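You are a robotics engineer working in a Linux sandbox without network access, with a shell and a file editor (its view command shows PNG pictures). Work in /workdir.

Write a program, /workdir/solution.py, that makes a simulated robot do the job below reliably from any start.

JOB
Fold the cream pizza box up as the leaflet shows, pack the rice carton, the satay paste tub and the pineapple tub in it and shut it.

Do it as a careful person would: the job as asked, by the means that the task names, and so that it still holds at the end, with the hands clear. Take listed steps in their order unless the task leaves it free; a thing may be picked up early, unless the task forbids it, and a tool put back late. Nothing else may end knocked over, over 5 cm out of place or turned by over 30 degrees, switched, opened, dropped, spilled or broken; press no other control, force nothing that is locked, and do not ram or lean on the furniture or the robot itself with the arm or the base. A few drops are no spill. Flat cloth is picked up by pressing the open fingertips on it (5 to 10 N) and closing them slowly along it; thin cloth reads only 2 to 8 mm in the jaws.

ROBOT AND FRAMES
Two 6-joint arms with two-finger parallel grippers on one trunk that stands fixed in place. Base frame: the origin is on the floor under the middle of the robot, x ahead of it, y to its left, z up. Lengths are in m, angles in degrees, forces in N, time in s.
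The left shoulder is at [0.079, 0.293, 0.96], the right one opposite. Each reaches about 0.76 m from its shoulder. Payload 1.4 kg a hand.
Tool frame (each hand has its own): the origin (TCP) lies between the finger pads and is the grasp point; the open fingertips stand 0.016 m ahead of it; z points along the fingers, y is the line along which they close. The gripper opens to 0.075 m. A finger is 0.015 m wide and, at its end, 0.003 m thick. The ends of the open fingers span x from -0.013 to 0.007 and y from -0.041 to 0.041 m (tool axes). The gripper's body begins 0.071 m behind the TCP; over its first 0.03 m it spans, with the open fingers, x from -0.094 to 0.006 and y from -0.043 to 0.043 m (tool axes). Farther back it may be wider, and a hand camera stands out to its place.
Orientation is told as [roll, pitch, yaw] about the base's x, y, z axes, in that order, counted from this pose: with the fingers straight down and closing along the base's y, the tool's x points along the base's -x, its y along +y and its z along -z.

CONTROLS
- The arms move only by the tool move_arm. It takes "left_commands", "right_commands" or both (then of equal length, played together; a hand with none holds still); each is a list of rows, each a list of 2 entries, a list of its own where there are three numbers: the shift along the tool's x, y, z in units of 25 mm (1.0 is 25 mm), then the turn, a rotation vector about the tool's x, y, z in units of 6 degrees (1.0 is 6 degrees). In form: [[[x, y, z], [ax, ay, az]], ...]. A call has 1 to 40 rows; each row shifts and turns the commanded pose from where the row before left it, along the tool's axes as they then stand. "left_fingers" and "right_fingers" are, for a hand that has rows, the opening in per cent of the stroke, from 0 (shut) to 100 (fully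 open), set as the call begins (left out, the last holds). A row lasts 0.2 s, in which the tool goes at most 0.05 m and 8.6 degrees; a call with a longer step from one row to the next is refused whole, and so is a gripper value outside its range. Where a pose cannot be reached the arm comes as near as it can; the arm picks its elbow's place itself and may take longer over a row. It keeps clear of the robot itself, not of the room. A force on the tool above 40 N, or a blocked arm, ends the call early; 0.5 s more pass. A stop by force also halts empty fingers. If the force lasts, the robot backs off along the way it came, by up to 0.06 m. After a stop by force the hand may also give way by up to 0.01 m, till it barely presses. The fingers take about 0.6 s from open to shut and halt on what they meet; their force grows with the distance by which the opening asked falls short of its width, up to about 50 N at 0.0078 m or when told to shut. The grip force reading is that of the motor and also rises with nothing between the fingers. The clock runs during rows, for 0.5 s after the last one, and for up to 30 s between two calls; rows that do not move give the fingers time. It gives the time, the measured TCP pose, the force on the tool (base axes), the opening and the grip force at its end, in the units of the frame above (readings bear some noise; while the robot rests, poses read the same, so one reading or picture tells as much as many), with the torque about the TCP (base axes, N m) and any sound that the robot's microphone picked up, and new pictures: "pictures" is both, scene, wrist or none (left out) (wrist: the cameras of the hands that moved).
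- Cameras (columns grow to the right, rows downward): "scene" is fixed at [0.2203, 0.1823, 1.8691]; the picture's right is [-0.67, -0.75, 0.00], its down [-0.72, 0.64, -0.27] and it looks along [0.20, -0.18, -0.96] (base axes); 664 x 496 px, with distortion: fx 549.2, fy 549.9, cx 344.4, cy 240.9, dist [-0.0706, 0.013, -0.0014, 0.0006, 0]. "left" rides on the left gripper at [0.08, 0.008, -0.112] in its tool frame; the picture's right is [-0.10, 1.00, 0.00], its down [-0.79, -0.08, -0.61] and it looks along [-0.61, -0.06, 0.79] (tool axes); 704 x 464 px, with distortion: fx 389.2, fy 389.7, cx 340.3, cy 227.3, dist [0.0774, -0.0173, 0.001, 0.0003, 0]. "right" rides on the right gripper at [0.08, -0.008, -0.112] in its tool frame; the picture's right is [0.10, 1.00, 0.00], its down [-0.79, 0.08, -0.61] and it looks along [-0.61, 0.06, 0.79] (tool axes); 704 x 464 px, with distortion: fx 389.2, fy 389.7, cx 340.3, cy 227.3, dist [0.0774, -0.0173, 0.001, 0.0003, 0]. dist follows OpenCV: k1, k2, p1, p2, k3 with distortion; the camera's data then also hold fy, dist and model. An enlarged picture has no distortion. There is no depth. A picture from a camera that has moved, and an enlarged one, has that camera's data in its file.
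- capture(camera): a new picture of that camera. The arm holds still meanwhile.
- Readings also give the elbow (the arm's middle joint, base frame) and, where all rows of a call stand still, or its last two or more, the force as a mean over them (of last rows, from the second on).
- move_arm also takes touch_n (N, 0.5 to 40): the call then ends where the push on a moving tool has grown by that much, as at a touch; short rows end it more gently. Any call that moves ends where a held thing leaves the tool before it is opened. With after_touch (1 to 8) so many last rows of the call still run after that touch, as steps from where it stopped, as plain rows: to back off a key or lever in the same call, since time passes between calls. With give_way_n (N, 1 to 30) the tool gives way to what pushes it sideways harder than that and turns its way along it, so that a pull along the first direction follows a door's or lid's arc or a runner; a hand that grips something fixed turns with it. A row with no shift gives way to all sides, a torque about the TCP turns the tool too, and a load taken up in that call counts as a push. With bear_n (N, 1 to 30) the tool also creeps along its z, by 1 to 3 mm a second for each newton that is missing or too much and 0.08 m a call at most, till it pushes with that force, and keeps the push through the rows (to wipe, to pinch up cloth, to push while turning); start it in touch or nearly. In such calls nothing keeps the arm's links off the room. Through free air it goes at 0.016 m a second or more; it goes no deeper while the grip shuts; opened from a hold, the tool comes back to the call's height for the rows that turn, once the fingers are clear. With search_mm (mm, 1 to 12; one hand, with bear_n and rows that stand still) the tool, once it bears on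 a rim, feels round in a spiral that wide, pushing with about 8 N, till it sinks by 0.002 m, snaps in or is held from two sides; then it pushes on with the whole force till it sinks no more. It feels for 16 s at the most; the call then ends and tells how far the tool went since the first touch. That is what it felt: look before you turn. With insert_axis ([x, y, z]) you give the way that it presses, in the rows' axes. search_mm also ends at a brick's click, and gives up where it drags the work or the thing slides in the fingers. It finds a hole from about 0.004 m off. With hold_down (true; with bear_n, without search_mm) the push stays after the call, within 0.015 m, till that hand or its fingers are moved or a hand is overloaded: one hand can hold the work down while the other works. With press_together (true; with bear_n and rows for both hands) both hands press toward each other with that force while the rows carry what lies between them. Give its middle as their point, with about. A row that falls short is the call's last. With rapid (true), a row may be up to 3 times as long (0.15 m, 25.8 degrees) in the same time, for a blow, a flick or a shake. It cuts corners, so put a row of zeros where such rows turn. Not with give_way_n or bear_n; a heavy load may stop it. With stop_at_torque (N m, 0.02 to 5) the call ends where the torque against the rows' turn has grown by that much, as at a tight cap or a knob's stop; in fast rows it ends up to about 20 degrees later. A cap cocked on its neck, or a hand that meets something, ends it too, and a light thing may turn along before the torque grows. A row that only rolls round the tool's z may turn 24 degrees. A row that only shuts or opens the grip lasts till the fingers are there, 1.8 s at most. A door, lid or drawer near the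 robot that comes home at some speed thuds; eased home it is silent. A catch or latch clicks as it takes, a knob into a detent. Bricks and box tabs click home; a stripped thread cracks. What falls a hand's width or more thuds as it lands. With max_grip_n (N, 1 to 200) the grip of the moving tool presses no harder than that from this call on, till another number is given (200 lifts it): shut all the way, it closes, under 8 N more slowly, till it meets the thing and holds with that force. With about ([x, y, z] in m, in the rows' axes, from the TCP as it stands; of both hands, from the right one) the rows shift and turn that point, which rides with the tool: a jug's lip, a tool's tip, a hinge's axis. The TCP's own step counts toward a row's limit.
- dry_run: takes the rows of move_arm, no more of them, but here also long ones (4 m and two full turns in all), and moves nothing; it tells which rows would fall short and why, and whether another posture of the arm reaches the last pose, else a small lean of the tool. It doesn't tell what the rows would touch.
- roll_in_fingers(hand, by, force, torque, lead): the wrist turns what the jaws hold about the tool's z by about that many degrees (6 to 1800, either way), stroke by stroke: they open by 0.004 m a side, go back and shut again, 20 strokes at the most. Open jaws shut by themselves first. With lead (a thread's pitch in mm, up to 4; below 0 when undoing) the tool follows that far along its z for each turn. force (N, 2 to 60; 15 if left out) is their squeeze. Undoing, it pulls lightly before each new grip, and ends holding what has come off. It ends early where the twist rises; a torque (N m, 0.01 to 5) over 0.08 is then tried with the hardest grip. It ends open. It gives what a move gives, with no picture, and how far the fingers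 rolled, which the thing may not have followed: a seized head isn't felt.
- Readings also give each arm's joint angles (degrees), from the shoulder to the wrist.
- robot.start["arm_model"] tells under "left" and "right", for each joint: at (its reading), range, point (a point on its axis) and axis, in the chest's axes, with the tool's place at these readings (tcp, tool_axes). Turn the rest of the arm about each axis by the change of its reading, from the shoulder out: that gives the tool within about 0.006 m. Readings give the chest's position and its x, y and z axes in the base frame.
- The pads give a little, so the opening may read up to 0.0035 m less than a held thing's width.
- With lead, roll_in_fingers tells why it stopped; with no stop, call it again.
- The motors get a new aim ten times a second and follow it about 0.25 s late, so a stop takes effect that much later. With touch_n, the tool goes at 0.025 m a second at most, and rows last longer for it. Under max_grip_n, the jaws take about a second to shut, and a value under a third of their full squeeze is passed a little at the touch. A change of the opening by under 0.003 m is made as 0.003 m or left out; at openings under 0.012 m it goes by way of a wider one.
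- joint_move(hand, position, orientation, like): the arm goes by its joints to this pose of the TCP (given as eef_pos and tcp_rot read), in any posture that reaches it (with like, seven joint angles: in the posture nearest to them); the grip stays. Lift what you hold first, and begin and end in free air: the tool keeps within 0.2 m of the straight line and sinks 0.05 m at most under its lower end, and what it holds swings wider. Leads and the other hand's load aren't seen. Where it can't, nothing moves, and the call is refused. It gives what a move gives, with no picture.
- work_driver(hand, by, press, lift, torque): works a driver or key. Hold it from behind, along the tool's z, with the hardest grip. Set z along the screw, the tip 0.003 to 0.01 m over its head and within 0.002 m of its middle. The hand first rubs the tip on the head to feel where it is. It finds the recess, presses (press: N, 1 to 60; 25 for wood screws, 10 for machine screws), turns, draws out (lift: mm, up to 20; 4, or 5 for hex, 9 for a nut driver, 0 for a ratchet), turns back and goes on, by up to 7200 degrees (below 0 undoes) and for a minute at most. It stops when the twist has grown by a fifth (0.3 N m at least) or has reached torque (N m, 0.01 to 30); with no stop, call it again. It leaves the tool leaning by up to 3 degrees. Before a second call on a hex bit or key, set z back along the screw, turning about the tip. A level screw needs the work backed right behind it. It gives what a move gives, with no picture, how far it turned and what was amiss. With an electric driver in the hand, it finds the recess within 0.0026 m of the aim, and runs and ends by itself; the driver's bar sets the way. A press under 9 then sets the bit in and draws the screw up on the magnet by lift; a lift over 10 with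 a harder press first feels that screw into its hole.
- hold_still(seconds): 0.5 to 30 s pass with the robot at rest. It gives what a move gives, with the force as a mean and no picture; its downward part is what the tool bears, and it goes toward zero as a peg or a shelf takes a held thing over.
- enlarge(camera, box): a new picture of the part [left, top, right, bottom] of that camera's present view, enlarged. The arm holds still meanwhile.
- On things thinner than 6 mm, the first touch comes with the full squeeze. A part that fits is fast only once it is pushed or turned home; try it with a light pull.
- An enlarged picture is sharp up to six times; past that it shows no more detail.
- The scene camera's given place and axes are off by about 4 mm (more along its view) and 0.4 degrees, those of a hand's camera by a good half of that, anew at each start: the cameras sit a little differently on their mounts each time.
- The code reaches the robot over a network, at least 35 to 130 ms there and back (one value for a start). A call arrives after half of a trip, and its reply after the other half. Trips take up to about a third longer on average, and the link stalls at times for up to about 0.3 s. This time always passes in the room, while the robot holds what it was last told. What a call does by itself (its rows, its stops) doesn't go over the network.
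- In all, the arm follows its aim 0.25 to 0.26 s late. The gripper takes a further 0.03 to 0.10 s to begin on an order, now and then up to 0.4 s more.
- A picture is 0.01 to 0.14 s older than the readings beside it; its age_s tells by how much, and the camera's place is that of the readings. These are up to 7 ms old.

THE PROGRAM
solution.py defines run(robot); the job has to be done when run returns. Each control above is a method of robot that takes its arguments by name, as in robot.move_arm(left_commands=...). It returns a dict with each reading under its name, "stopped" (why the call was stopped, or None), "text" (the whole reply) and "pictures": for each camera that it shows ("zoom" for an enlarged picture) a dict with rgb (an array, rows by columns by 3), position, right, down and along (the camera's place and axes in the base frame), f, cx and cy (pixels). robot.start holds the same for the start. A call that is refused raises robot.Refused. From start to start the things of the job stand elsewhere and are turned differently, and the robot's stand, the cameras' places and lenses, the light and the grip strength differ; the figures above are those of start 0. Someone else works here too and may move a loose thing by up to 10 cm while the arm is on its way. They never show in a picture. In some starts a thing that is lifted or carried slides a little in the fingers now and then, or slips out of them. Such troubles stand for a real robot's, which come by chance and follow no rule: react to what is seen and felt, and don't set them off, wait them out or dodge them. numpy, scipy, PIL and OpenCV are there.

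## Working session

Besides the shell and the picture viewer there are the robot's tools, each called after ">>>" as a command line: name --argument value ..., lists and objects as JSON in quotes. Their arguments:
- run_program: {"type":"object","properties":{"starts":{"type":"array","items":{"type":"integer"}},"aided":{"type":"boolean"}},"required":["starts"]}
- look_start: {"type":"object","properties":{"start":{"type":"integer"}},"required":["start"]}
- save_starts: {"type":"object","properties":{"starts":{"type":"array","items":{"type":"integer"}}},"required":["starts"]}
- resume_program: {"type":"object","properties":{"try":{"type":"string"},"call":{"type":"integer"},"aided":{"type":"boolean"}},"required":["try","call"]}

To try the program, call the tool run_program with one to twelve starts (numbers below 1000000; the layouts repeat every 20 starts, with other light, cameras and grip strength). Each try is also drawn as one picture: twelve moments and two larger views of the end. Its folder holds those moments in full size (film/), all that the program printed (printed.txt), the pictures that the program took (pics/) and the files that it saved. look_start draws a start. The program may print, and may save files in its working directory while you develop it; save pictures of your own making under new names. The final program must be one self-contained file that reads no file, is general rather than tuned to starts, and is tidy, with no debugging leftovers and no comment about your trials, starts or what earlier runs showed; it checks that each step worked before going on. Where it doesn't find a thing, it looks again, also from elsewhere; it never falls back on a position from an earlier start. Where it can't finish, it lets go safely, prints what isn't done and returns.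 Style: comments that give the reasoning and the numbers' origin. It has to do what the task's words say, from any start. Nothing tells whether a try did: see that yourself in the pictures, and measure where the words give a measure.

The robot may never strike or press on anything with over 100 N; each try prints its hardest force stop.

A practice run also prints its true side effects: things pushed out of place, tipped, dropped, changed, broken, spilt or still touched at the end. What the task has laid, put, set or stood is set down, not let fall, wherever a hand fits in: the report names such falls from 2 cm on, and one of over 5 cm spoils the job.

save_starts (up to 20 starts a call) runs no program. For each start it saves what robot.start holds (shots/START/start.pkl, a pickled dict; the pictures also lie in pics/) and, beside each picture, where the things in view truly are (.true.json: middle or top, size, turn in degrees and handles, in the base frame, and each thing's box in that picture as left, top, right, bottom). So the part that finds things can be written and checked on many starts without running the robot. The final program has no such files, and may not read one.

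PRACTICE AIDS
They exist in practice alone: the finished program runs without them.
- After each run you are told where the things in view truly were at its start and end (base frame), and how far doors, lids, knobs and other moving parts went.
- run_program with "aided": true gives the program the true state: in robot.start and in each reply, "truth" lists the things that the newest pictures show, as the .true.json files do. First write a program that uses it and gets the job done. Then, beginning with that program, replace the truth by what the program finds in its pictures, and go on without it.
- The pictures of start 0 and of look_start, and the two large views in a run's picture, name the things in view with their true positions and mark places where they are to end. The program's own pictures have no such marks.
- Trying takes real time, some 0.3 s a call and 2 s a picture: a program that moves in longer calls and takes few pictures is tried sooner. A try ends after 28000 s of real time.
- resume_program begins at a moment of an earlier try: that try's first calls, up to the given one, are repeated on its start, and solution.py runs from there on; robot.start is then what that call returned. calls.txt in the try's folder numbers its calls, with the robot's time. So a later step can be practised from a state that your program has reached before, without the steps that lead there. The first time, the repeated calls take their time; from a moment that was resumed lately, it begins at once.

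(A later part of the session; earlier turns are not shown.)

>>> run_program --starts '[9,11,13,15,16,17,18,19]' --aided true

```text
start 9: the program ran to its end; ended at 1469 s after 939 calls; force stops 0; side effects: none; picture: runs/101_start9/film.png
truly, at the start (base frame, m): cream pizza box middle [0.286, 0.176, 0.742], turned -17.0 degrees; rice carton middle [0.231, -0.244, 0.764], turned 132.0 degrees; cream pizza box inside top [0.287, 0.178, 0.743], turned -17.0 degrees; satay paste tub middle [0.359, -0.127, 0.765], turned 132.0 degrees; pineapple tub middle [0.296, -0.184, 0.765], turned 132.0 degrees; cream pizza box front wall middle [0.253, 0.072, 0.742], turned to -0.0 degrees (shut 90.0, open 0.0); cream pizza box right front ear middle [0.352, 0.038, 0.742], turned to -0.0 degrees (shut 90.0, open 0.0); cream pizza box wall top middle [0.246, 0.047, 0.742], turned to 0.0 degrees (shut 90.0, open 0.0); cream pizza box right side middle [0.385, 0.145, 0.742], turned to -0.0 degrees (shut 90.0, open 0.0); rice kit board middle [0.296, -0.184, 0.744], turned 132.0 degrees; cream pizza box inner wall middle [0.238, 0.023, 0.742], turned to 0.0 degrees (shut 90.0, open 0.0); cream pizza box left side middle [0.187, 0.207, 0.742], turned to -0.0 degrees (shut 90.0, open 0.0); cream pizza box right back ear middle [0.418, 0.249, 0.742], turned to -0.0 degrees (shut 90.0, open 0.0); cream pizza box back wall middle [0.319, 0.28, 0.742], turned to -0.0 degrees (shut 90.0, open 0.0); cream pizza box left back ear middle [0.219, 0.311, 0.742], turned to -0.0 degrees (shut 90.0, open 0.0); pizza box leaflet middle [0.642, 0.109, 0.873], turned -107.0 degrees
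truly, at the end (base frame, m): cream pizza box middle [0.387, 0.08, 0.741], turned 18.0 degrees; rice carton middle [0.261, -0.251, 0.764], turned 132.0 degrees; cream pizza box inside top [0.386, 0.081, 0.743], turned 18.0 degrees; satay paste tub middle [0.363, 0.037, 0.759], turned 150.0 degrees; pineapple tub middle [0.428, 0.061, 0.759], turned 105.0 degrees; cream pizza box lid flap middle [0.307, 0.33, 0.864], turned to 70.4 degrees (shut 90.0, open 0.0); cream pizza box left lid wing middle [0.256, 0.237, 0.822], turned to 88.7 degrees (shut 90.0, open 0.0); cream pizza box lid middle [0.328, 0.266, 0.805], turned to 0.4 degrees (shut 90.0, open 0.0); cream pizza box wall top middle [0.412, 0.0, 0.787], turned to 88.8 degrees (shut 90.0, open 0.0); cream pizza box right lid wing middle [0.403, 0.284, 0.822], turned to 89.1 degrees (shut 90.0, open 0.0); cream pizza box left front ear middle [0.361, -0.016, 0.764], turned to 89.6 degrees (shut 90.0, open 0.0); cream pizza box inner wall middle [0.411, 0.004, 0.764], turned to 90.3 degrees (shut 90.0, open 0.0); cream pizza box front wall middle [0.413, -0.003, 0.764], turned to 89.3 degrees (shut 90.0, open 0.0); cream pizza box left side middle [0.309, 0.055, 0.764], turned to 90.2 degrees (shut 90.0, open 0.0); cream pizza box right front ear middle [0.463, 0.016, 0.764], turned to 89.6 degrees (shut 90.0, open 0.0); cream pizza box back wall middle [0.355, 0.181, 0.753], turned to 30.1 degrees (shut 90.0, open 0.0)
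truly, parts that move: cream pizza box front wall turns from 90 (shut) to 0 (open) degrees: -0 at the start, -0.1 to 91.9 on the way, 89.3 at the end; cream pizza box right front ear turns from 90 (shut) to 0 (open) degrees: -0 at the start, -14.9 to 147.9 on the way, 89.6 at the end; cream pizza box wall top turns from 90 (shut) to 0 (open) degrees: 0 at the start, 0 to 98 on the way, 88.8 at the end; cream pizza box right side turns from 90 (shut) to 0 (open) degrees: -0 at the start, -0 to 141.6 on the way, 89.2 at the end; cream pizza box inner wall turns from 90 (shut) to 0 (open) degrees: 0 at the start, 0 to 110 on the way, 90.3 at the end; cream pizza box left side turns from 90 (shut) to 0 (open) degrees: -0 at the start, -0 to 157.6 on the way, 90.2 at the end; cream pizza box right back ear turns from 90 (shut) to 0 (open) degrees: -0 at the start, -14.9 to 156.2 on the way, 90.4 at the end; cream pizza box back wall turns from 90 (shut) to 0 (open) degrees: -0 at the start, -0 to 90.6 on the way, 30.1 at the end
packing the rice carton: the rice carton was not where it had been seen
packing the rice carton: the rice carton was not where it had been seen
packing the rice carton: the rice carton was not where it had been seen
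packing the rice carton: the rice carton was not where it had been seen

start 11: the program ran to its end; ended at 1287 s after 824 calls; force stops 0; side effects: none; picture: runs/101_start11/film.png
truly, at the start (base frame, m): cream pizza box middle [0.484, 0.032, 0.742], turned 5.0 degrees; rice carton middle [0.291, -0.282, 0.764], turned 95.0 degrees; cream pizza box inside top [0.483, 0.034, 0.743], turned 5.0 degrees; satay paste tub middle [0.464, -0.268, 0.765], turned 95.0 degrees; pineapple tub middle [0.379, -0.275, 0.765], turned 95.0 degrees; cream pizza box left side middle [0.38, 0.023, 0.742], turned to -0.0 degrees (shut 90.0, open 0.0); rice kit board middle [0.379, -0.275, 0.744], turned 95.0 degrees; cream pizza box left back ear middle [0.37, 0.131, 0.742], turned to -0.0 degrees (shut 90.0, open 0.0); cream pizza box left front ear middle [0.39, -0.088, 0.742], turned to 0.0 degrees (shut 90.0, open 0.0); cream pizza box back wall middle [0.474, 0.141, 0.742], turned to -0.0 degrees (shut 90.0, open 0.0); cream pizza box left lid wing middle [0.37, 0.239, 0.741], turned to 0.0 degrees (shut 90.0, open 0.0); cream pizza box front wall middle [0.493, -0.077, 0.742], turned to -0.0 degrees (shut 90.0, open 0.0); cream pizza box wall top middle [0.496, -0.102, 0.742], turned to 0.0 degrees (shut 90.0, open 0.0); cream pizza box inner wall middle [0.498, -0.128, 0.742], turned to 0.0 degrees (shut 90.0, open 0.0); cream pizza box lid middle [0.465, 0.245, 0.741], turned to 0.0 degrees (shut 90.0, open 0.0); cream pizza box right side middle [0.587, 0.042, 0.742], turned to -0.0 degrees (shut 90.0, open 0.0)
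truly, at the end (base frame, m): cream pizza box middle [0.388, 0.062, 0.741], turned 9.0 degrees; cream pizza box inside top [0.387, 0.063, 0.743], turned 9.0 degrees; rice kit board middle [0.379, -0.275, 0.744], turned 95.0 degrees; cream pizza box left back ear middle [0.32, 0.135, 0.764], turned to 90.0 degrees (shut 90.0, open 0.0); cream pizza box back wall middle [0.375, 0.148, 0.764], turned to 88.7 degrees (shut 90.0, open 0.0); cream pizza box right back ear middle [0.431, 0.152, 0.764], turned to 90.6 degrees (shut 90.0, open 0.0)
truly, parts that move: cream pizza box left side turns from 90 (shut) to 0 (open) degrees: -0 at the start, -0 to 160.7 on the way, 90.8 at the end; cream pizza box left back ear turns from 90 (shut) to 0 (open) degrees: -0 at the start, -78 to 155.8 on the way, 90 at the end; cream pizza box left front ear turns from 90 (shut) to 0 (open) degrees: 0 at the start, -78 to 157 on the way, 89.6 at the end; cream pizza box back wall turns from 90 (shut) to 0 (open) degrees: -0 at the start, -0.1 to 90.6 on the way, 88.7 at the end; cream pizza box left lid wing turns from 90 (shut) to 0 (open) degrees: 0 at the start, 0 to 163.3 on the way, 88.5 at the end; cream pizza box front wall turns from 90 (shut) to 0 (open) degrees: -0 at the start, -0.1 to 91.4 on the way, 89.4 at the end; cream pizza box wall top turns from 90 (shut) to 0 (open) degrees: 0 at the start, 0 to 97.8 on the way, 89.1 at the end; cream pizza box inner wall turns from 90 (shut) to 0 (open) degrees: 0 at the start, 0 to 109.7 on the way, 90 at the end

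start 13: the program ran to its end; ended at 1410 s after 932 calls; force stops 0; side effects: none; picture: runs/101_start13/film.png
truly, at the start (base frame, m): cream pizza box middle [0.555, 0.2, 0.742], turned 17.0 degrees; rice carton middle [0.518, -0.31, 0.764], turned -151.0 degrees; cream pizza box inside top [0.555, 0.202, 0.743], turned 17.0 degrees; satay paste tub middle [0.435, -0.159, 0.765], turned -151.0 degrees; pineapple tub middle [0.476, -0.233, 0.765], turned -151.0 degrees; cream pizza box left side middle [0.456, 0.169, 0.742], turned to -0.0 degrees (shut 90.0, open 0.0); cream pizza box left front ear middle [0.489, 0.062, 0.742], turned to 0.0 degrees (shut 90.0, open 0.0); cream pizza box left back ear middle [0.424, 0.273, 0.742], turned to -0.0 degrees (shut 90.0, open 0.0); rice kit board middle [0.476, -0.233, 0.744], turned -151.0 degrees; cream pizza box front wall middle [0.588, 0.096, 0.742], turned to -0.0 degrees (shut 90.0, open 0.0); cream pizza box wall top middle [0.596, 0.071, 0.742], turned to 0.0 degrees (shut 90.0, open 0.0); cream pizza box inner wall middle [0.603, 0.046, 0.742], turned to 0.0 degrees (shut 90.0, open 0.0); cream pizza box back wall middle [0.523, 0.304, 0.742], turned to -0.0 degrees (shut 90.0, open 0.0); cream pizza box left lid wing middle [0.401, 0.378, 0.741], turned to 0.0 degrees (shut 90.0, open 0.0); cream pizza box lid middle [0.492, 0.403, 0.741], turned to 0.0 degrees (shut 90.0, open 0.0); cream pizza box right side middle [0.655, 0.231, 0.742], turned to -0.0 degrees (shut 90.0, open 0.0)
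truly, at the end (base frame, m): cream pizza box middle [0.41, 0.038, 0.741], turned 9.0 degrees; cream pizza box inside top [0.409, 0.039, 0.743], turned 9.0 degrees; rice kit board middle [0.476, -0.233, 0.744], turned -151.0 degrees; cream pizza box left back ear middle [0.341, 0.111, 0.764], turned to 90.3 degrees (shut 90.0, open 0.0); cream pizza box back wall middle [0.395, 0.124, 0.764], turned to 87.4 degrees (shut 90.0, open 0.0); cream pizza box left front ear middle [0.371, -0.053, 0.764], turned to 89.6 degrees (shut 90.0, open 0.0)
truly, parts that move: cream pizza box left side turns from 90 (shut) to 0 (open) degrees: -0 at the start, -0 to 160.8 on the way, 90.8 at the end; cream pizza box left front ear turns from 90 (shut) to 0 (open) degrees: 0 at the start, -78.7 to 148.3 on the way, 89.6 at the end; cream pizza box left back ear turns from 90 (shut) to 0 (open) degrees: -0 at the start, -78.6 to 158.1 on the way, 90.3 at the end; cream pizza box front wall turns from 90 (shut) to 0 (open) degrees: -0 at the start, -8 to 91.1 on the way, 89.4 at the end; cream pizza box wall top turns from 90 (shut) to 0 (open) degrees: 0 at the start, 0 to 98.7 on the way, 84.8 at the end; cream pizza box inner wall turns from 90 (shut) to 0 (open) degrees: 0 at the start, 0 to 110.2 on the way, 94.2 at the end; cream pizza box back wall turns from 90 (shut) to 0 (open) degrees: -0 at the start, -0.1 to 90.6 on the way, 87.4 at the end; cream pizza box left lid wing turns from 90 (shut) to 0 (open) degrees: 0 at the start, 0 to 162.7 on the way, 88.2 at the end
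packing the satay paste tub: stopped in row 4 (right hand): the held thing left the tool; the commanded pose is now the measured one

start 15: the program ran to its end; ended at 1294 s after 861 calls; force stops 0; side effects: none; picture: runs/101_start15/film.png
truly, at the start (base frame, m): cream pizza box middle [0.535, 0.075, 0.742], turned 31.0 degrees; rice carton middle [0.565, -0.296, 0.764], turned -117.0 degrees; cream pizza box inside top [0.534, 0.077, 0.743], turned 31.0 degrees; satay paste tub middle [0.411, -0.217, 0.765], turned -117.0 degrees; pineapple tub middle [0.487, -0.256, 0.765], turned -117.0 degrees; cream pizza box left back ear middle [0.39, 0.114, 0.742], turned to -0.0 degrees (shut 90.0, open 0.0); cream pizza box left side middle [0.446, 0.021, 0.742], turned to -0.0 degrees (shut 90.0, open 0.0); cream pizza box left lid wing middle [0.342, 0.21, 0.741], turned to 0.0 degrees (shut 90.0, open 0.0); cream pizza box back wall middle [0.478, 0.168, 0.742], turned to -0.0 degrees (shut 90.0, open 0.0); cream pizza box lid middle [0.424, 0.257, 0.741], turned to 0.0 degrees (shut 90.0, open 0.0); cream pizza box left front ear middle [0.505, -0.074, 0.742], turned to -0.0 degrees (shut 90.0, open 0.0); cream pizza box lid flap middle [0.372, 0.342, 0.741], turned to -0.0 degrees (shut 90.0, open 0.0); cream pizza box front wall middle [0.592, -0.018, 0.742], turned to -0.0 degrees (shut 90.0, open 0.0); cream pizza box right back ear middle [0.567, 0.222, 0.742], turned to -0.0 degrees (shut 90.0, open 0.0); cream pizza box wall top middle [0.606, -0.04, 0.742], turned to 0.0 degrees (shut 90.0, open 0.0); cream pizza box right lid wing middle [0.502, 0.309, 0.741], turned to 0.0 degrees (shut 90.0, open 0.0)
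truly, at the end (base frame, m): cream pizza box middle [0.411, 0.054, 0.741], turned 8.0 degrees; cream pizza box inside top [0.411, 0.056, 0.743], turned 8.0 degrees; cream pizza box left back ear middle [0.345, 0.129, 0.764], turned to 90.1 degrees (shut 90.0, open 0.0); rice kit board middle [0.487, -0.256, 0.744], turned -117.0 degrees; cream pizza box back wall middle [0.4, 0.141, 0.764], turned to 87.4 degrees (shut 90.0, open 0.0); cream pizza box right back ear middle [0.456, 0.144, 0.764], turned to 90.8 degrees (shut 90.0, open 0.0); cream pizza box left lid wing middle [0.334, 0.048, 0.768], turned to 88.1 degrees (shut 90.0, open 0.0); cream pizza box lid middle [0.411, 0.061, 0.785], turned to 93.3 degrees (shut 90.0, open 0.0); cream pizza box left side middle [0.331, 0.043, 0.764], turned to 90.7 degrees (shut 90.0, open 0.0)
truly, parts that move: cream pizza box left back ear turns from 90 (shut) to 0 (open) degrees: -0 at the start, -78.9 to 157.6 on the way, 90.1 at the end; cream pizza box left side turns from 90 (shut) to 0 (open) degrees: -0 at the start, -0.1 to 161 on the way, 90.7 at the end; cream pizza box left lid wing turns from 90 (shut) to 0 (open) degrees: 0 at the start, -0.2 to 162.7 on the way, 88.1 at the end; cream pizza box back wall turns from 90 (shut) to 0 (open) degrees: -0 at the start, -0.1 to 90.6 on the way, 87.4 at the end; cream pizza box lid turns from 90 (shut) to 0 (open) degrees: 0 at the start, -3.1 to 93.3 on the way, 93.3 at the end; cream pizza box left front ear turns from 90 (shut) to 0 (open) degrees: -0 at the start, -78.9 to 133.1 on the way, 89.6 at the end; cream pizza box lid flap turns from 90 (shut) to 0 (open) degrees: -0 at the start, -19.6 to 133.6 on the way, 86.3 at the end; cream pizza box front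 wall turns from 90 (shut) to 0 (open) degrees: -0 at the start, -0.1 to 90.7 on the way, 89.4 at the end

start 16: the program ran to its end; ended at 1460 s after 916 calls; force stops 0; side effects: none; picture: runs/101_start16/film.png
truly, at the start (base frame, m): cream pizza box middle [0.326, 0.243, 0.742], turned 6.0 degrees; rice carton middle [0.275, -0.032, 0.764], turned 20.0 degrees; cream pizza box inside top [0.326, 0.245, 0.743], turned 6.0 degrees; satay paste tub middle [0.334, -0.195, 0.765], turned 20.0 degrees; pineapple tub middle [0.305, -0.115, 0.765], turned 20.0 degrees; cream pizza box front wall middle [0.338, 0.135, 0.742], turned to -0.0 degrees (shut 90.0, open 0.0); cream pizza box left side middle [0.223, 0.233, 0.742], turned to -0.0 degrees (shut 90.0, open 0.0); cream pizza box right side middle [0.43, 0.254, 0.742], turned to -0.0 degrees (shut 90.0, open 0.0); cream pizza box wall top middle [0.34, 0.109, 0.742], turned to 0.0 degrees (shut 90.0, open 0.0); cream pizza box back wall middle [0.315, 0.352, 0.742], turned to -0.0 degrees (shut 90.0, open 0.0); cream pizza box left front ear middle [0.234, 0.122, 0.742], turned to -0.0 degrees (shut 90.0, open 0.0); cream pizza box right front ear middle [0.441, 0.143, 0.742], turned to -0.0 degrees (shut 90.0, open 0.0); cream pizza box inner wall middle [0.343, 0.084, 0.742], turned to 0.0 degrees (shut 90.0, open 0.0); cream pizza box left back ear middle [0.212, 0.341, 0.742], turned to -0.0 degrees (shut 90.0, open 0.0); cream pizza box right back ear middle [0.419, 0.362, 0.742], turned to -0.0 degrees (shut 90.0, open 0.0); rice kit board middle [0.305, -0.115, 0.744], turned 20.0 degrees
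truly, at the end (base frame, m): cream pizza box middle [0.419, 0.085, 0.741], turned 17.0 degrees; rice kit board middle [0.305, -0.115, 0.744], turned 20.0 degrees
truly, parts that move: cream pizza box front wall turns from 90 (shut) to 0 (open) degrees: -0 at the start, -0 to 93.5 on the way, 89.4 at the end; cream pizza box left side turns from 90 (shut) to 0 (open) degrees: -0 at the start, -0 to 160.4 on the way, 90.6 at the end; cream pizza box right side turns from 90 (shut) to 0 (open) degrees: -0 at the start, -0 to 142.3 on the way, 89.5 at the end; cream pizza box wall top turns from 90 (shut) to 0 (open) degrees: 0 at the start, 0 to 98.4 on the way, 86.2 at the end; cream pizza box back wall turns from 90 (shut) to 0 (open) degrees: -0 at the start, -0.1 to 90.6 on the way, 87.2 at the end; cream pizza box left front ear turns from 90 (shut) to 0 (open) degrees: -0 at the start, -77.2 to 136.3 on the way, 89.6 at the end; cream pizza box right front ear turns from 90 (shut) to 0 (open) degrees: -0 at the start, -17.6 to 156.9 on the way, 89.6 at the end; cream pizza box inner wall turns from 90 (shut) to 0 (open) degrees: 0 at the start, 0 to 109.4 on the way, 92.9 at the end

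start 17: the program ran to its end; ended at 1374 s after 887 calls; force stops 0; side effects: none; picture: runs/101_start17/film.png
truly, at the start (base frame, m): cream pizza box middle [0.419, 0.192, 0.742], turned -14.0 degrees; rice carton middle [0.546, -0.292, 0.764], turned -133.0 degrees; cream pizza box inside top [0.42, 0.193, 0.743], turned -14.0 degrees; satay paste tub middle [0.419, -0.174, 0.765], turned -133.0 degrees; pineapple tub middle [0.482, -0.232, 0.765], turned -133.0 degrees; cream pizza box left front ear middle [0.292, 0.108, 0.742], turned to 0.0 degrees (shut 90.0, open 0.0); cream pizza box left side middle [0.318, 0.216, 0.742], turned to -0.0 degrees (shut 90.0, open 0.0); cream pizza box front wall middle [0.394, 0.086, 0.742], turned to -0.0 degrees (shut 90.0, open 0.0); cream pizza box wall top middle [0.388, 0.06, 0.742], turned to 0.0 degrees (shut 90.0, open 0.0); cream pizza box inner wall middle [0.382, 0.036, 0.742], turned to 0.0 degrees (shut 90.0, open 0.0); cream pizza box right front ear middle [0.494, 0.059, 0.742], turned to 0.0 degrees (shut 90.0, open 0.0); cream pizza box left back ear middle [0.344, 0.322, 0.742], turned to -0.0 degrees (shut 90.0, open 0.0); cream pizza box right side middle [0.521, 0.167, 0.742], turned to -0.0 degrees (shut 90.0, open 0.0); cream pizza box back wall middle [0.445, 0.298, 0.742], turned to -0.0 degrees (shut 90.0, open 0.0); cream pizza box right back ear middle [0.546, 0.273, 0.742], turned to -0.0 degrees (shut 90.0, open 0.0); cream pizza box left lid wing middle [0.378, 0.424, 0.741], turned to 0.0 degrees (shut 90.0, open 0.0)
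truly, at the end (base frame, m): cream pizza box middle [0.39, 0.053, 0.741], turned 9.0 degrees; rice kit board middle [0.482, -0.232, 0.744], turned -133.0 degrees
truly, parts that move: cream pizza box left front ear turns from 90 (shut) to 0 (open) degrees: 0 at the start, -78.9 to 155.5 on the way, 89.6 at the end; cream pizza box left side turns from 90 (shut) to 0 (open) degrees: -0 at the start, -0 to 160.9 on the way, 90.5 at the end; cream pizza box front wall turns from 90 (shut) to 0 (open) degrees: -0 at the start, -9 to 91.3 on the way, 89.4 at the end; cream pizza box wall top turns from 90 (shut) to 0 (open) degrees: 0 at the start, 0 to 98.6 on the way, 85.2 at the end; cream pizza box inner wall turns from 90 (shut) to 0 (open) degrees: 0 at the start, 0 to 110.1 on the way, 93.8 at the end; cream pizza box right front ear turns from 90 (shut) to 0 (open) degrees: 0 at the start, -13.1 to 140.2 on the way, 89.6 at the end; cream pizza box left back ear turns from 90 (shut) to 0 (open) degrees: -0 at the start, -78.9 to 149.5 on the way, 89.4 at the end; cream pizza box right side turns from 90 (shut) to 0 (open) degrees: -0 at the start, -0 to 140.7 on the way, 89.5 at the end

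start 18: the program ran to its end; ended at 1395 s after 979 calls; force stops 1, the hardest at 40 N; side effects: none; picture: runs/101_start18/film.png
truly, at the start (base frame, m): cream pizza box middle [0.477, 0.255, 0.742], turned 19.0 degrees; rice carton middle [0.597, 0.013, 0.764], turned -14.0 degrees; cream pizza box inside top [0.477, 0.256, 0.743], turned 19.0 degrees; satay paste tub middle [0.556, -0.155, 0.765], turned -14.0 degrees; pineapple tub middle [0.576, -0.072, 0.765], turned -14.0 degrees; cream pizza box left side middle [0.378, 0.221, 0.742], turned to -0.0 degrees (shut 90.0, open 0.0); cream pizza box left front ear middle [0.415, 0.115, 0.742], turned to 0.0 degrees (shut 90.0, open 0.0); cream pizza box front wall middle [0.512, 0.151, 0.742], turned to -0.0 degrees (shut 90.0, open 0.0); cream pizza box left back ear middle [0.344, 0.324, 0.742], turned to -0.0 degrees (shut 90.0, open 0.0); cream pizza box wall top middle [0.521, 0.127, 0.742], turned to 0.0 degrees (shut 90.0, open 0.0); cream pizza box inner wall middle [0.529, 0.102, 0.742], turned to 0.0 degrees (shut 90.0, open 0.0); cream pizza box back wall middle [0.442, 0.358, 0.742], turned to -0.0 degrees (shut 90.0, open 0.0); cream pizza box right side middle [0.576, 0.288, 0.742], turned to -0.0 degrees (shut 90.0, open 0.0); cream pizza box right front ear middle [0.612, 0.182, 0.742], turned to 0.0 degrees (shut 90.0, open 0.0); cream pizza box left lid wing middle [0.318, 0.429, 0.741], turned to 0.0 degrees (shut 90.0, open 0.0); cream pizza box right back ear middle [0.541, 0.391, 0.742], turned to -0.0 degrees (shut 90.0, open 0.0)
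truly, at the end (base frame, m): cream pizza box middle [0.402, 0.07, 0.741], turned 8.0 degrees; cream pizza box left back ear middle [0.335, 0.144, 0.764], turned to 89.4 degrees (shut 90.0, open 0.0); cream pizza box back wall middle [0.39, 0.156, 0.764], turned to 87.2 degrees (shut 90.0, open 0.0); cream pizza box lid middle [0.401, 0.077, 0.786], turned to 93.0 degrees (shut 90.0, open 0.0); cream pizza box left lid wing middle [0.325, 0.063, 0.769], turned to 88.1 degrees (shut 90.0, open 0.0); cream pizza box left side middle [0.322, 0.058, 0.764], turned to 90.6 degrees (shut 90.0, open 0.0); cream pizza box right lid wing middle [0.478, 0.085, 0.769], turned to 88.2 degrees (shut 90.0, open 0.0)
truly, parts that move: cream pizza box left side turns from 90 (shut) to 0 (open) degrees: -0 at the start, -0.1 to 160.6 on the way, 90.6 at the end; cream pizza box left front ear turns from 90 (shut) to 0 (open) degrees: 0 at the start, -77.8 to 143.8 on the way, 89.6 at the end; cream pizza box front wall turns from 90 (shut) to 0 (open) degrees: -0 at the start, -8 to 94.1 on the way, 89.4 at the end; cream pizza box left back ear turns from 90 (shut) to 0 (open) degrees: -0 at the start, -77.7 to 153.9 on the way, 89.4 at the end; cream pizza box wall top turns from 90 (shut) to 0 (open) degrees: 0 at the start, 0 to 98 on the way, 81.7 at the end; cream pizza box inner wall turns from 90 (shut) to 0 (open) degrees: 0 at the start, 0 to 108.6 on the way, 97.3 at the end; cream pizza box back wall turns from 90 (shut) to 0 (open) degrees: -0 at the start, -1.4 to 90.6 on the way, 87.2 at the end; cream pizza box right side turns from 90 (shut) to 0 (open) degrees: -0 at the start, -0 to 140.2 on the way, 89.5 at the end
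locking the front wall: stopped in row 2 (right hand): the force on the tool passed its limit at 40 N (the readings are from after the stop); the commanded pose is now the measured one
setting the tray down: no posture reaches

start 19: the program ran to its end; ended at 1396 s after 883 calls; force stops 0; side effects: none; picture: runs/101_start19/film.png
truly, at the start (base frame, m): cream pizza box middle [0.381, 0.211, 0.742], turned -9.0 degrees; rice carton middle [0.206, -0.149, 0.764], turned 79.0 degrees; cream pizza box inside top [0.381, 0.213, 0.743], turned -9.0 degrees; satay paste tub middle [0.376, -0.18, 0.765], turned 79.0 degrees; pineapple tub middle [0.293, -0.165, 0.765], turned 79.0 degrees; rice kit board middle [0.293, -0.165, 0.744], turned 79.0 degrees; cream pizza box left front ear middle [0.261, 0.117, 0.742], turned to 0.0 degrees (shut 90.0, open 0.0); cream pizza box left side middle [0.278, 0.227, 0.742], turned to -0.0 degrees (shut 90.0, open 0.0); cream pizza box inner wall middle [0.356, 0.052, 0.742], turned to 0.0 degrees (shut 90.0, open 0.0); cream pizza box front wall middle [0.364, 0.103, 0.742], turned to -0.0 degrees (shut 90.0, open 0.0); cream pizza box wall top middle [0.36, 0.078, 0.742], turned to 0.0 degrees (shut 90.0, open 0.0); cream pizza box left back ear middle [0.295, 0.334, 0.742], turned to -0.0 degrees (shut 90.0, open 0.0); cream pizza box right front ear middle [0.466, 0.085, 0.742], turned to 0.0 degrees (shut 90.0, open 0.0); cream pizza box back wall middle [0.398, 0.319, 0.742], turned to -0.0 degrees (shut 90.0, open 0.0); cream pizza box right side middle [0.484, 0.195, 0.742], turned to -0.0 degrees (shut 90.0, open 0.0); cream pizza box right back ear middle [0.5, 0.303, 0.742], turned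 to -0.0 degrees (shut 90.0, open 0.0)
truly, at the end (base frame, m): cream pizza box middle [0.387, 0.053, 0.741], turned 8.0 degrees; cream pizza box inside top [0.387, 0.054, 0.743], turned 8.0 degrees; rice kit board middle [0.293, -0.165, 0.744], turned 79.0 degrees; cream pizza box left back ear middle [0.32, 0.127, 0.764], turned to 89.5 degrees (shut 90.0, open 0.0); cream pizza box back wall middle [0.375, 0.139, 0.764], turned to 87.5 degrees (shut 90.0, open 0.0); cream pizza box left front ear middle [0.347, -0.037, 0.764], turned to 89.6 degrees (shut 90.0, open 0.0)
truly, parts that move: cream pizza box left front ear turns from 90 (shut) to 0 (open) degrees: 0 at the start, -78.9 to 149.5 on the way, 89.6 at the end; cream pizza box left side turns from 90 (shut) to 0 (open) degrees: -0 at the start, -0 to 160.9 on the way, 90.8 at the end; cream pizza box inner wall turns from 90 (shut) to 0 (open) degrees: 0 at the start, 0 to 110.8 on the way, 93.4 at the end; cream pizza box front wall turns from 90 (shut) to 0 (open) degrees: -0 at the start, -8.7 to 96.2 on the way, 89.4 at the end; cream pizza box wall top turns from 90 (shut) to 0 (open) degrees: 0 at the start, 0 to 98.2 on the way, 85.7 at the end; cream pizza box left back ear turns from 90 (shut) to 0 (open) degrees: -0 at the start, -78.9 to 153.9 on the way, 89.5 at the end; cream pizza box right front ear turns from 90 (shut) to 0 (open) degrees: 0 at the start, -11 to 172 on the way, 89.6 at the end; cream pizza box back wall turns from 90 (shut) to 0 (open) degrees: -0 at the start, -0.1 to 90.6 on the way, 87.5 at the end
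```

```bash
cd /workdir; for s in 9 11 13 15 16 17 18 19; do echo "== $s"; grep -E '!!|END|Error' runs/101_start$s/log.txt | cut -c1-170; done; dev/lg 101_start9 790 | cut -c1-200; grep -E 'spot|find' runs/101_start9/log.txt | tail -22 | cut -c1-170
```

```text
== 9
[797 1232] !! packing the rice carton: the rice carton was not where it had been seen
[854 1330] !! packing the rice carton: the rice carton was not where it had been seen
[889 1389] !! packing the rice carton: the rice carton was not where it had been seen
[924 1450] !! packing the rice carton: the rice carton was not where it had been seen
[939 1469] END real 1925 cpu 216 mem 358 true [ 0.387  0.081 17.741  0.   ] F89 T89 I90 B30 fl70 s-90 fe-90 be-90 w-89 s+89 fe+90 be+90 w+89
== 11
[824 1287] END real 1719 cpu 160 mem 351 true [0.39  0.057 8.501 0.   ] F89 T89 I90 B89 L94 fl86 s-91 fe-90 be-90 w-88 s+90 fe+90 be+91 w+88
== 13
[811 1243] !! packing the satay paste tub: stopped in row 4 (right hand): the held thing left the tool; the commanded pose is now the measured one
[932 1410] END real 1865 cpu 167 mem 348 true [0.409 0.041 9.67  0.   ] F89 T85 I94 B87 L93 fl86 s-91 fe-90 be-90 w-88 s+90 fe+90 be+91 w+88
== 15
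[861 1294] END real 1742 cpu 163 mem 349 true [0.413 0.054 7.773 0.   ] F89 T84 I95 B87 L93 fl86 s-91 fe-90 be-90 w-88 s+90 fe+90 be+91 w+88
== 16
[916 1460] END real 1914 cpu 171 mem 356 true [ 0.42   0.083 17.021  0.   ] F89 T86 I93 B87 L93 fl87 s-91 fe-90 be-90 w-88 s+90 fe+90 be+90 w+88
== 17
[887 1374] END real 1816 cpu 157 mem 348 true [0.387 0.053 8.269 0.   ] F89 T85 I94 B88 L93 fl86 s-90 fe-90 be-89 w-89 s+90 fe+90 be+91 w+88
== 18
[645 926] !! locking the front wall: stopped in row 2 (right hand): the force on the tool passed its limit at 40 N (the readings are from after the stop); the commanded p
[815 1179] !! setting the tray down: no posture reaches
[979 1395] END real 1866 cpu 173 mem 344 true [0.397 0.073 8.365 0.   ] F89 T82 I97 B87 L93 fl86 s-91 fe-90 be-89 w-88 s+90 fe+90 be+89 w+88
== 19
[883 1396] END real 1857 cpu 172 mem 361 true [0.388 0.055 8.147 0.   ] F89 T86 I93 B88 L93 fl86 s-91 fe-90 be-90 w-88 s+90 fe+90 be+91 w+88
===== 101_start9

[797 1232] !! packing the rice carton: the rice carton was not where it had been seen
[797 1232] back_off
[800 1237] ~ fill/back_off/play None ['left short: row 6 (row 6: joint 4 at its end (1 is at the shoulder); short by 0.008 m and 0.0 degrees)']
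[813 1253] pack rice carton
[813 1253] fetch rice carton
[823 1271] spot rice carton False [0.278 -0.245 133. 0.] true [0.244 -0.245 132.741 0.] [0.749, 0.779] 0
[823 1271] find rice carton
[826 1276] fetch rice carton
[836 1296] spot rice carton False [0.279 -0.241 131. 0.] true [0.254 -0.247 131.741 0.] [0.749, 0.779] 0
[836 1296] find rice carton
[839 1300] fetch rice carton
[849 1320] spot rice carton False [0.288 -0.242 132. 0.] true [0.26 -0.249 131.741 0.] [0.749, 0.779] 0
[849 1320] find rice carton
[854 1330] spot rice carton False [0.26 -0.244 131. 0.] true [0.26 -0.249 131.741 0.] [0.749, 0.779] 0
[854 1330] !! packing the rice carton: the rice carton was not where it had been seen
[854 1330] back_off
[869 1348] pack rice carton
[869 1348] find rice carton
[874 1360] spot rice carton False [0.259 -0.243 132. 0.] true [0.26 -0.249 131.741 0.] [0.749, 0.779] 0
[874 1360] find rice carton
[879 1370] spot rice carton False [0.26 -0.244 131. 0.] true [0.26 -0.249 131.741 0.] [0.749, 0.779] 0
[879 1370] find rice carton
[884 1380] spot rice carton False [0.259 -0.243 132. 0.] true [0.26 -0.249 131.741 0.] [0.749, 0.779] 0
[884 1380] find rice carton
[889 1389] spot rice carton False [0.259 -0.243 132. 0.] true [0.26 -0.249 131.741 0.] [0.749, 0.779] 0
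[889 1389] !! packing the rice carton: the rice carton was not where it had been seen
[889 1389] back_off
[904 1409] pack rice carton
[904 1409] find rice carton
[909 1422] spot rice carton False [0.26 -0.244 131. 0.] true [0.26 -0.249 131.741 0.] [0.749, 0.779] 0
[909 1422] find rice carton
[914 1431] spot rice carton False [0.26 -0.244 131. 0.] true [0.26 -0.249 131.741 0.] [0.749, 0.779] 0
[914 1431] find rice carton
[919 1441] spot rice carton False [0.26 -0.244 131. 0.] true [0.26 -0.249 131.741 0.] [0.749, 0.779] 0
[919 1441] find rice carton
[924 1450] spot rice carton False [0.259 -0.242 132. 0.] true [0.26 -0.249 131.741 0.] [0.749, 0.779] 0
[924 1450] !! packing the rice carton: the rice carton was not where it had been seen
[924 1450] back_off
[939 1469] Traceback (most recent call last):    File "solution.py", line 3023, in run
    File "solution.py", line 2847, in fill
    File "solution.py", line 2794, in insist
    raise GiveUp(what)
    <run_path>.GiveUp: packing the rice carton

[939 1469] END real 1925 cpu 216 mem 358 true [0.387 0.081 17.741 0.] F89 T89 I90 B30 fl70 s-90 fe-90 be-90 w-89 s+89 fe+90 be+90 w+89
[874 1360]   spot rice carton False [  0.259  -0.243 132.      0.   ] true [  0.26   -0.249 131.741   0.   ] [0.749, 0.779] 0
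[874 1360]   find rice carton
[877 1364]   spot rice carton True [  0.26   -0.244 131.      0.   ] true [  0.26   -0.249 131.741   0.   ] [0.749, 0.779] 0
[879 1370]   spot rice carton False [  0.26   -0.244 131.      0.   ] true [  0.26   -0.249 131.741   0.   ] [0.749, 0.779] 0
[879 1370]   find rice carton
[882 1374]   spot rice carton True [  0.259  -0.243 132.      0.   ] true [  0.26   -0.249 131.741   0.   ] [0.749, 0.779] 0
[884 1380]   spot rice carton False [  0.259  -0.243 132.      0.   ] true [  0.26   -0.249 131.741   0.   ] [0.749, 0.779] 0
[884 1380]   find rice carton
[887 1384]   spot rice carton True [  0.259  -0.243 132.      0.   ] true [  0.26   -0.249 131.741   0.   ] [0.749, 0.779] 0
[889 1389]   spot rice carton False [  0.259  -0.243 132.      0.   ] true [  0.26   -0.249 131.741   0.   ] [0.749, 0.779] 0
[904 1409]   find rice carton
[907 1416]   spot rice carton True [  0.26   -0.244 131.      0.   ] true [  0.26   -0.249 131.741   0.   ] [0.749, 0.779] 0
[909 1422]   spot rice carton False [  0.26   -0.244 131.      0.   ] true [  0.26   -0.249 131.741   0.   ] [0.749, 0.779] 0
[909 1422]   find rice carton
[912 1426]   spot rice carton True [  0.26   -0.244 131.      0.   ] true [  0.26   -0.249 131.741   0.   ] [0.749, 0.779] 0
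[914 1431]   spot rice carton False [  0.26   -0.244 131.      0.   ] true [  0.26   -0.249 131.741   0.   ] [0.749, 0.779] 0
[914 1431]   find rice carton
[917 1435]   spot rice carton True [  0.26   -0.244 131.      0.   ] true [  0.26   -0.249 131.741   0.   ] [0.749, 0.779] 0
[919 1441]   spot rice carton False [  0.26   -0.244 131.      0.   ] true [  0.26   -0.249 131.741   0.   ] [0.749, 0.779] 0
[919 1441]   find rice carton
[922 1444]   spot rice carton True [  0.259  -0.242 132.      0.   ] true [  0.26   -0.249 131.741   0.   ] [0.749, 0.779] 0
[924 1450]   spot rice carton False [  0.259  -0.242 132.      0.   ] true [  0.26   -0.249 131.741   0.   ] [0.749, 0.779] 0
```

```bash
cd /workdir; cat src/m_pack.py
```

```text
# ------------------------------------------------------------------------------------------- packing and shutting

GRASP_HEIGHT = 0.013        # of the fingertips over what a thing stands on, m
GRASP_LEANS = (-10, 0, 10, 18, 25, 32, 40)      # with the camera's side lowered, the fingers' broad side clears the walls


def grasps(bench, arm, item, box, packed):
    """Ways to have a thing between the fingers, where it stands now or at its spot in the box; and for each candidate
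    a number that tells how the thing then sits in the hand."""
    frame, foot = item.spot_in(box) if packed else (item.frame, item.foot)
    lean, along, across, azimuth = grid(GRASP_LEANS, (0,) if item.round else (0, -0.02, 0.02),
                                        (0,) if packed else (0, -0.008, 0.008),
                                        range(0, 360, 15 if item.round and not packed else 180))
    side = heading(frame.place[2] + azimuth)
    points = frame.origin + UP * (foot - TABLE + GRASP_HEIGHT) + side * col(along) + np.cross(UP, side) * col(across)
    ways = Ways(arm, bench.room, axes(-UP * col(cosd(lean)) - side * col(sind(lean)), side), TIP, points[:, None],
                NO_FORCE, 0.06 * abs(lean - 25) + 40 * abs(along) + 250 * abs(across),
                item.size[1] + 0.008 if packed else STROKE, 0.07 * UP, (0, 0.07 * UP), box.raised(), clear=0.001, but=item)
    return ways, lean + along


def plan_pack(bench, box, item):
    """Taking and putting with the thing sitting alike in the hand, so that it stays upright. The left hand has the
    lid in its way, and is asked only if the right one can't."""
    for arm in (bench.right, bench.left) if item.frame else ():
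        (takes, taken), (puts, put) = (grasps(bench, arm, item, box, packed) for packed in (False, True))
        rolls = [ik(arm.foot, ways.poses[0][:, 0], ways.poses[1][:, 0])[0][:, 5] for ways in (takes, puts)]
        cost = col(takes.cost) + puts.cost + 0.02 * abs(col(rolls[0]) - rolls[1])
        cost[col(taken[takes.numbers]) != put[puts.numbers]] = np.inf
        if cost.min(initial=np.inf) < np.inf:
            i, j = np.unravel_index(cost.argmin(), cost.shape)
            return takes[i], puts[j]
    raise NoWay(f'the {item.name} is out of reach')


def in_reach(bench, item, frame):
    """Whether the thing could be packed from there."""
    now, item.frame = item.frame, frame
    try:
        return bool(plan_pack(bench, bench.box, item))
    except NoWay:
        return False
    finally:
        item.frame = now


def fetch(bench, item):
    """Drags a thing that no grasp reaches to where one does, under the shut fingertips."""
    here, lift = item.frame, UP * (item.foot - TABLE)
    R, lean, _ = upright_hands(here, (0, 15, 30, 45), range(0, 360, 45), range(0, 360, 30))
    top, sides = here.origin + lift + UP * item.size[2], item.outline(here, item.foot, (1,))
    for shift in (far * heading(toward) for far in (0.035, 0.06, 0.09) for toward in range(0, 360, 45)):
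        if min(bench.room.gap(sides + shift, item).min(), bench.room.inside(top + shift) - 0.03) > 0.005 and \
                all(in_reach(bench, item, here.moved(*share * shift[:2])) for share in (1, 0.7)):
            with suppress(NoWay):
                way = cheapest(*(Ways(arm, bench.room, R, TIP, A([top, top + shift]), 2 * unit(shift) - 4 * UP,
                                      0.05 * lean, leave=(-1, 0.04 * UP), card=bench.box.raised(), but=item)
                                 for arm in bench.arms))
                break
    else:
        raise GiveUp(f'reaching the {item.name}')
    arm, (first, last) = way.arm, way.aims
    bench.approach(way)
    arm.move(first.off(0.008 * UP))
    arm.settle(1)
    arm.move(first.off(force=-4 * UP), step=0.004)
    arm.lead([last], most=7)
    arm.move(last.off(), way.exit, step=0.01)
    item.frame = here.moved(*shift[:2])


def hover_over(bench, item):
    """Brings a hand over a thing; its camera has the last word on where that is. Returns how to take and put it."""
    for _ in range(4):
        if not item.frame:
            bench.find(item)
        if not in_reach(bench, item, item.frame):
            fetch(bench, item)
        take, before = plan_pack(bench, bench.box, item)[0], item.frame
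        bench.approach(take)
        if not bench.spot(item, bench.take(take.arm), before, 0.05):
            item.frame = None
        elif norm(item.frame.origin - before.origin) < 0.015:
            take, put = plan_pack(bench, bench.box, item)
            arm = take.arm
            if norm(turned(arm.aim.R, take.hover.R)) > 12 or norm(arm.aim.p - take.hover.p) > 0.04:
                bench.approach(take)
            return take, put
    raise Setback(f'the {item.name} was not where it had been seen')


def carry_over(bench, item, put, load):
    """Takes a thing over its spot in the box, also if the box is moved meanwhile. Returns the way to put it."""
    for _ in range(3):
        bench.go(put.arm, put.hover, item.size[1], load)
        with suppress(Moved):
            bench.confirm(put.arm)
            return put
        puts, seats = grasps(bench, put.arm, item, bench.box, True)
        alike = np.flatnonzero(seats[puts.numbers] == seats[put.number])
        if not len(alike):
            break
        put = puts[alike[0]]
    raise NoWay(f'the {item.name} cannot be put in from here')


def pack(bench, item):
    if not can_finish(bench):
        park(bench)
    take, put = hover_over(bench, item)
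    arm, aim, place = take.arm, take.aims[0], (item.frame, item.foot)
    load = (item.outline(*place, (0, 2)) - aim.p) @ aim.R
    bench.make_room(put)
    arm.move(aim.off(0.033 * UP))
    arm.settle()
    arm.move(aim, step=0.01)
    arm.settle(1)
    if abs(arm.grip(0.0, max_grip_n=15) - item.size[1]) > 0.007:
        raise Setback(f'the {item.name} is not between the fingers')
    item.frame, bench.carrier = None, arm
    arm.move(take.exit, step=0.02)
    try:
        put, place = carry_over(bench, item, put, load), item.spot_in(bench.box)
    except NoWay as setback:        # so it goes back to where it stood
        print(setback)
        put = take
        bench.go(arm, take.hover, item.size[1], load)
    aim = put.aims[0]
    arm.move(aim.off(0.05 * UP))
    arm.settle()
    arm.move(aim.off(0.004 * UP), step=0.01)
    arm.settle(1)
    arm.move(aim.off(force=-2 * UP), step=0.004)
    arm.grip(float(arm.read('finger_gap')) + 0.008, aim.off(), 2, max_grip_n=200)
    (item.frame, item.foot), bench.carrier = place, None
    arm.move(put.exit, step=0.015)
    if not bench.spot(item, bench.take(arm), item.frame, 0.04):
        bench.find(item)


# While the flap is tucked in: the lid's inclination, the y (mm) of the fingertip and its push (N). The flap springs
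# out to 68 degrees and passes behind the front wall from 97 on. Pushed at its very edge that takes 3 N, about what the
# box bears without sliding; so the fingertip keeps just above the wall, and the edge slides down the fingers' flank.
TUCK = A([(162, -106, 0), (162, -86, 1), (162.5, -74, 2.5), (165, -73, 3), (168, -74, 3)], float)
OVER_WALL = 54
STOP = -91      # y (mm) of shut fingertips that touch the front wall from outside


def lowering(box):
    """Rows of the back wall's and the lid's angle, how far from the lid's hinge it is pushed (mm) and how hard (N).
    The back wall has to be upright before the wings come down, or they jam on the back ears. A fresh lid's crease is
    stiff enough for that; one that has been bent before is first pushed close to its hinge."""
    back, lid = box['back'], box['lid']
    if lid < 22:
        keys = [(back, lid, 151, 0.3), (max(back, 80), lid + 9, 105, 1.5), (90, lid + 20, 90, 2)]
    else:
        keys = [(back, lid, 14, 0.5), (90, min(lid + 4, 58), 14, 5)]
    keys = A(keys + [(90, TUCK[0, 0] - 90, 90, 2)], float)
    rows = [np.linspace(a, b, int(max(abs(b - a)[:2].sum() / 5, abs(b - a)[2] / 12)) + 1, endpoint=False)
            for a, b in zip(keys, keys[1:])]
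    return np.vstack(rows + [(90, inclination - 90, 90, 2) for inclination in [*TUCK[:, 0], 173, 181]])


def plan_shut(bench, box):
    """The left fingertips push the lid. The right ones stop the box from sliding, and then tuck the flap in."""
    frame, (back, lid, lever, force) = box.frame, lowering(box).T
    lowered = box.bent({'back': back, 'lid': lid})
    flank = (163 - lever) * np.tan(np.radians(np.maximum(0, 63 - back - lid)))      # meets a low lid's edge first
    points, inward = lowered.at('lid', np.c_[25 + 0 * lever, 131.5 + lever, -2 - flank]), lowered.along('lid', UP)
    left = Pads(-frame.ey, 0.0, (45,), (0, 15))
    R = turn(frame.ex, np.interp(back + lid, (110, 155), (0, 23))) @ left.R[:, None]    # end on, the pads do not slip
    pushes = Ways(bench.left, bench.room, R, TIP, points, inward * col(force), 0.2 * left.lean, 0.0,
                  -0.01 * inward[0] - 0.06 * left.R[:, :, 2], (-1, 0.04 * UP))
    points = frame.at([(-15, STOP, 28), (-15, -106, 36)] + [(-15, y, OVER_WALL) for y in TUCK[:, 1]])
    forces = frame.ey * col(np.r_[0, 0, TUCK[:, 2]])
    right = Pads(frame.ey, 0.0, (30,), (0, 15, 30))
    tucks = Ways(bench.right, bench.room, right.R, TIP, points, forces, 0.1 * right.lean, 0.0,
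                 0.04 * UP - 0.008 * frame.ey, (-1, 0.03 * (UP - frame.ey)))
    options = [(pushes.cost[i] + tucks.cost[j], i, j) for i, push in enumerate(pushes.bodies)
               for j, tuck in enumerate(tucks.bodies) if arms_gap(push, tuck[:, 1:2]).min() > 0.005 and
               arms_gap(push[:, -len(TUCK) - 3:-3], tuck[:, 3:-1]).min() > 0.005]
    if not options:
        raise NoWay('the two hands find no room to shut the lid')
    cost, i, j = min(options)
    push = pushes[i]
    push.cost = cost
    return push, tucks[j]


def plan_end(bench, box, _):
    """The plan for shutting, for a place where the box can also be packed."""
    push, _ = plan_shut(bench, box)
    for item in bench.room.items:
        try:
            push.cost += sum(way.cost for way in plan_pack(bench, box, item)) / 2
        except NoWay:
            push.cost += 8 + cheapest(grasps(bench, bench.right, item, box, True)[0]).cost
    return push,


def can_finish(bench):
    with suppress(NoWay):
        return bool(plan_end(bench, bench.box, None))
    return False


def park(bench):
    """Stands the tray where it can be packed and shut. What is in it goes along."""
    held_plan(bench, plan_end)
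    let_go(bench)
    for item in bench.room.items:
        if item.packed:
            item.frame = item.spot_in(bench.box)[0]


def shut(bench):
    if not can_finish(bench):
        park(bench)
    push, tuck = plan_shut(bench, bench.box)
    left, right, ey, first = bench.left, bench.right, bench.box.frame.ey, len(push.aims) - len(TUCK) - 2
    stop = tuck.aims[0]
    bench.approach(tuck)
    bench.confirm(right)
    right.move(stop.off(-0.006 * ey))
    right.settle()
    right.move(stop.off(force=0.5 * ey), step=0.005)
    with bench.staying(right):
        bench.approach(push)
    left.move(push.hover.back(-0.06))
    left.settle(1)
    for k in range(0, first, 4):
        aims = push.aims[k:min(k + 4, first)]
        bench.rig.move({left: aims, right: [stop.off(force=ey * max(0.5, -0.7 * aims[-1].force @ ey))]}, {}, 0.012)
        if left.catch_up(5) > 0.025:
            raise Setback('the lid jams')
    right.move(stop.off(force=1.5 * ey))
    slid = ey * np.clip((right.now().point - stop.point) @ ey, -0.012, 0.004)
    right.trim = np.zeros(6)
    right.move(tuck.aims[1].off(slid), step=0.015)
    for on_lid, on_flap in zip(push.aims[first:], tuck.aims[2:]):
        aims = {left: [on_lid.off(slid, on_lid.force - 0.4 * on_flap.force)], right: [on_flap.off(slid, on_flap.force)]}
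        for _ in range(3):
            bench.rig.move(aims, {}, 0.01)
            if max(left.catch_up(7), right.catch_up(4)) < 0.003:
                break
    if (on_flap.point + slid - right.now().point) @ ey > 0.007:     # pressed now, the flap would be bent outward
        raise Setback('the flap does not give way')
    # The flap's edge may now stand on the wall, if the box has slid, or the lid may rest on the fingers' flank. So the
    # fingertip first pushes harder and then draws back, while the lid is pressed more and more.
    on_lid, left.trim = push.aims[-2], np.zeros(6)
    for press, depth, force in ((5, 0, 4), (7, 0.004, 5.5), (11, 0, 3), (12, -0.005, 0)):
        bench.rig.move({left: [on_lid.off(slid, -press * UP - 0.4 * force * ey)],
                        right: [on_flap.off(slid + depth * ey, force * ey)]}, {}, 0.008, 1)
        if left.now().point[2] < on_lid.point[2] + 0.005:
            break
    else:
        raise Setback('the flap does not go in')
    right.trim = np.zeros(6)
    bench.rig.move({left: [on_lid.off(slid, -5 * UP)], right: [right.now().off(-0.012 * ey), tuck.exit]}, {}, 0.01)
    left.lead([push.aims[-1].off(slid, -4 * UP - ey)], 0.0015, most=9)
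    bench.rig.wait(3)
    left.move(push.aims[-1].off(slid), push.exit, step=0.008)
    bench.rig.wait(5)       # a lid that is not held springs open slowly
    bench.box = bench.box.bent({'flap': 90.0})
    bench.look({'back': (10, 89, 92), 'lid': (0, 90, 97)})
```

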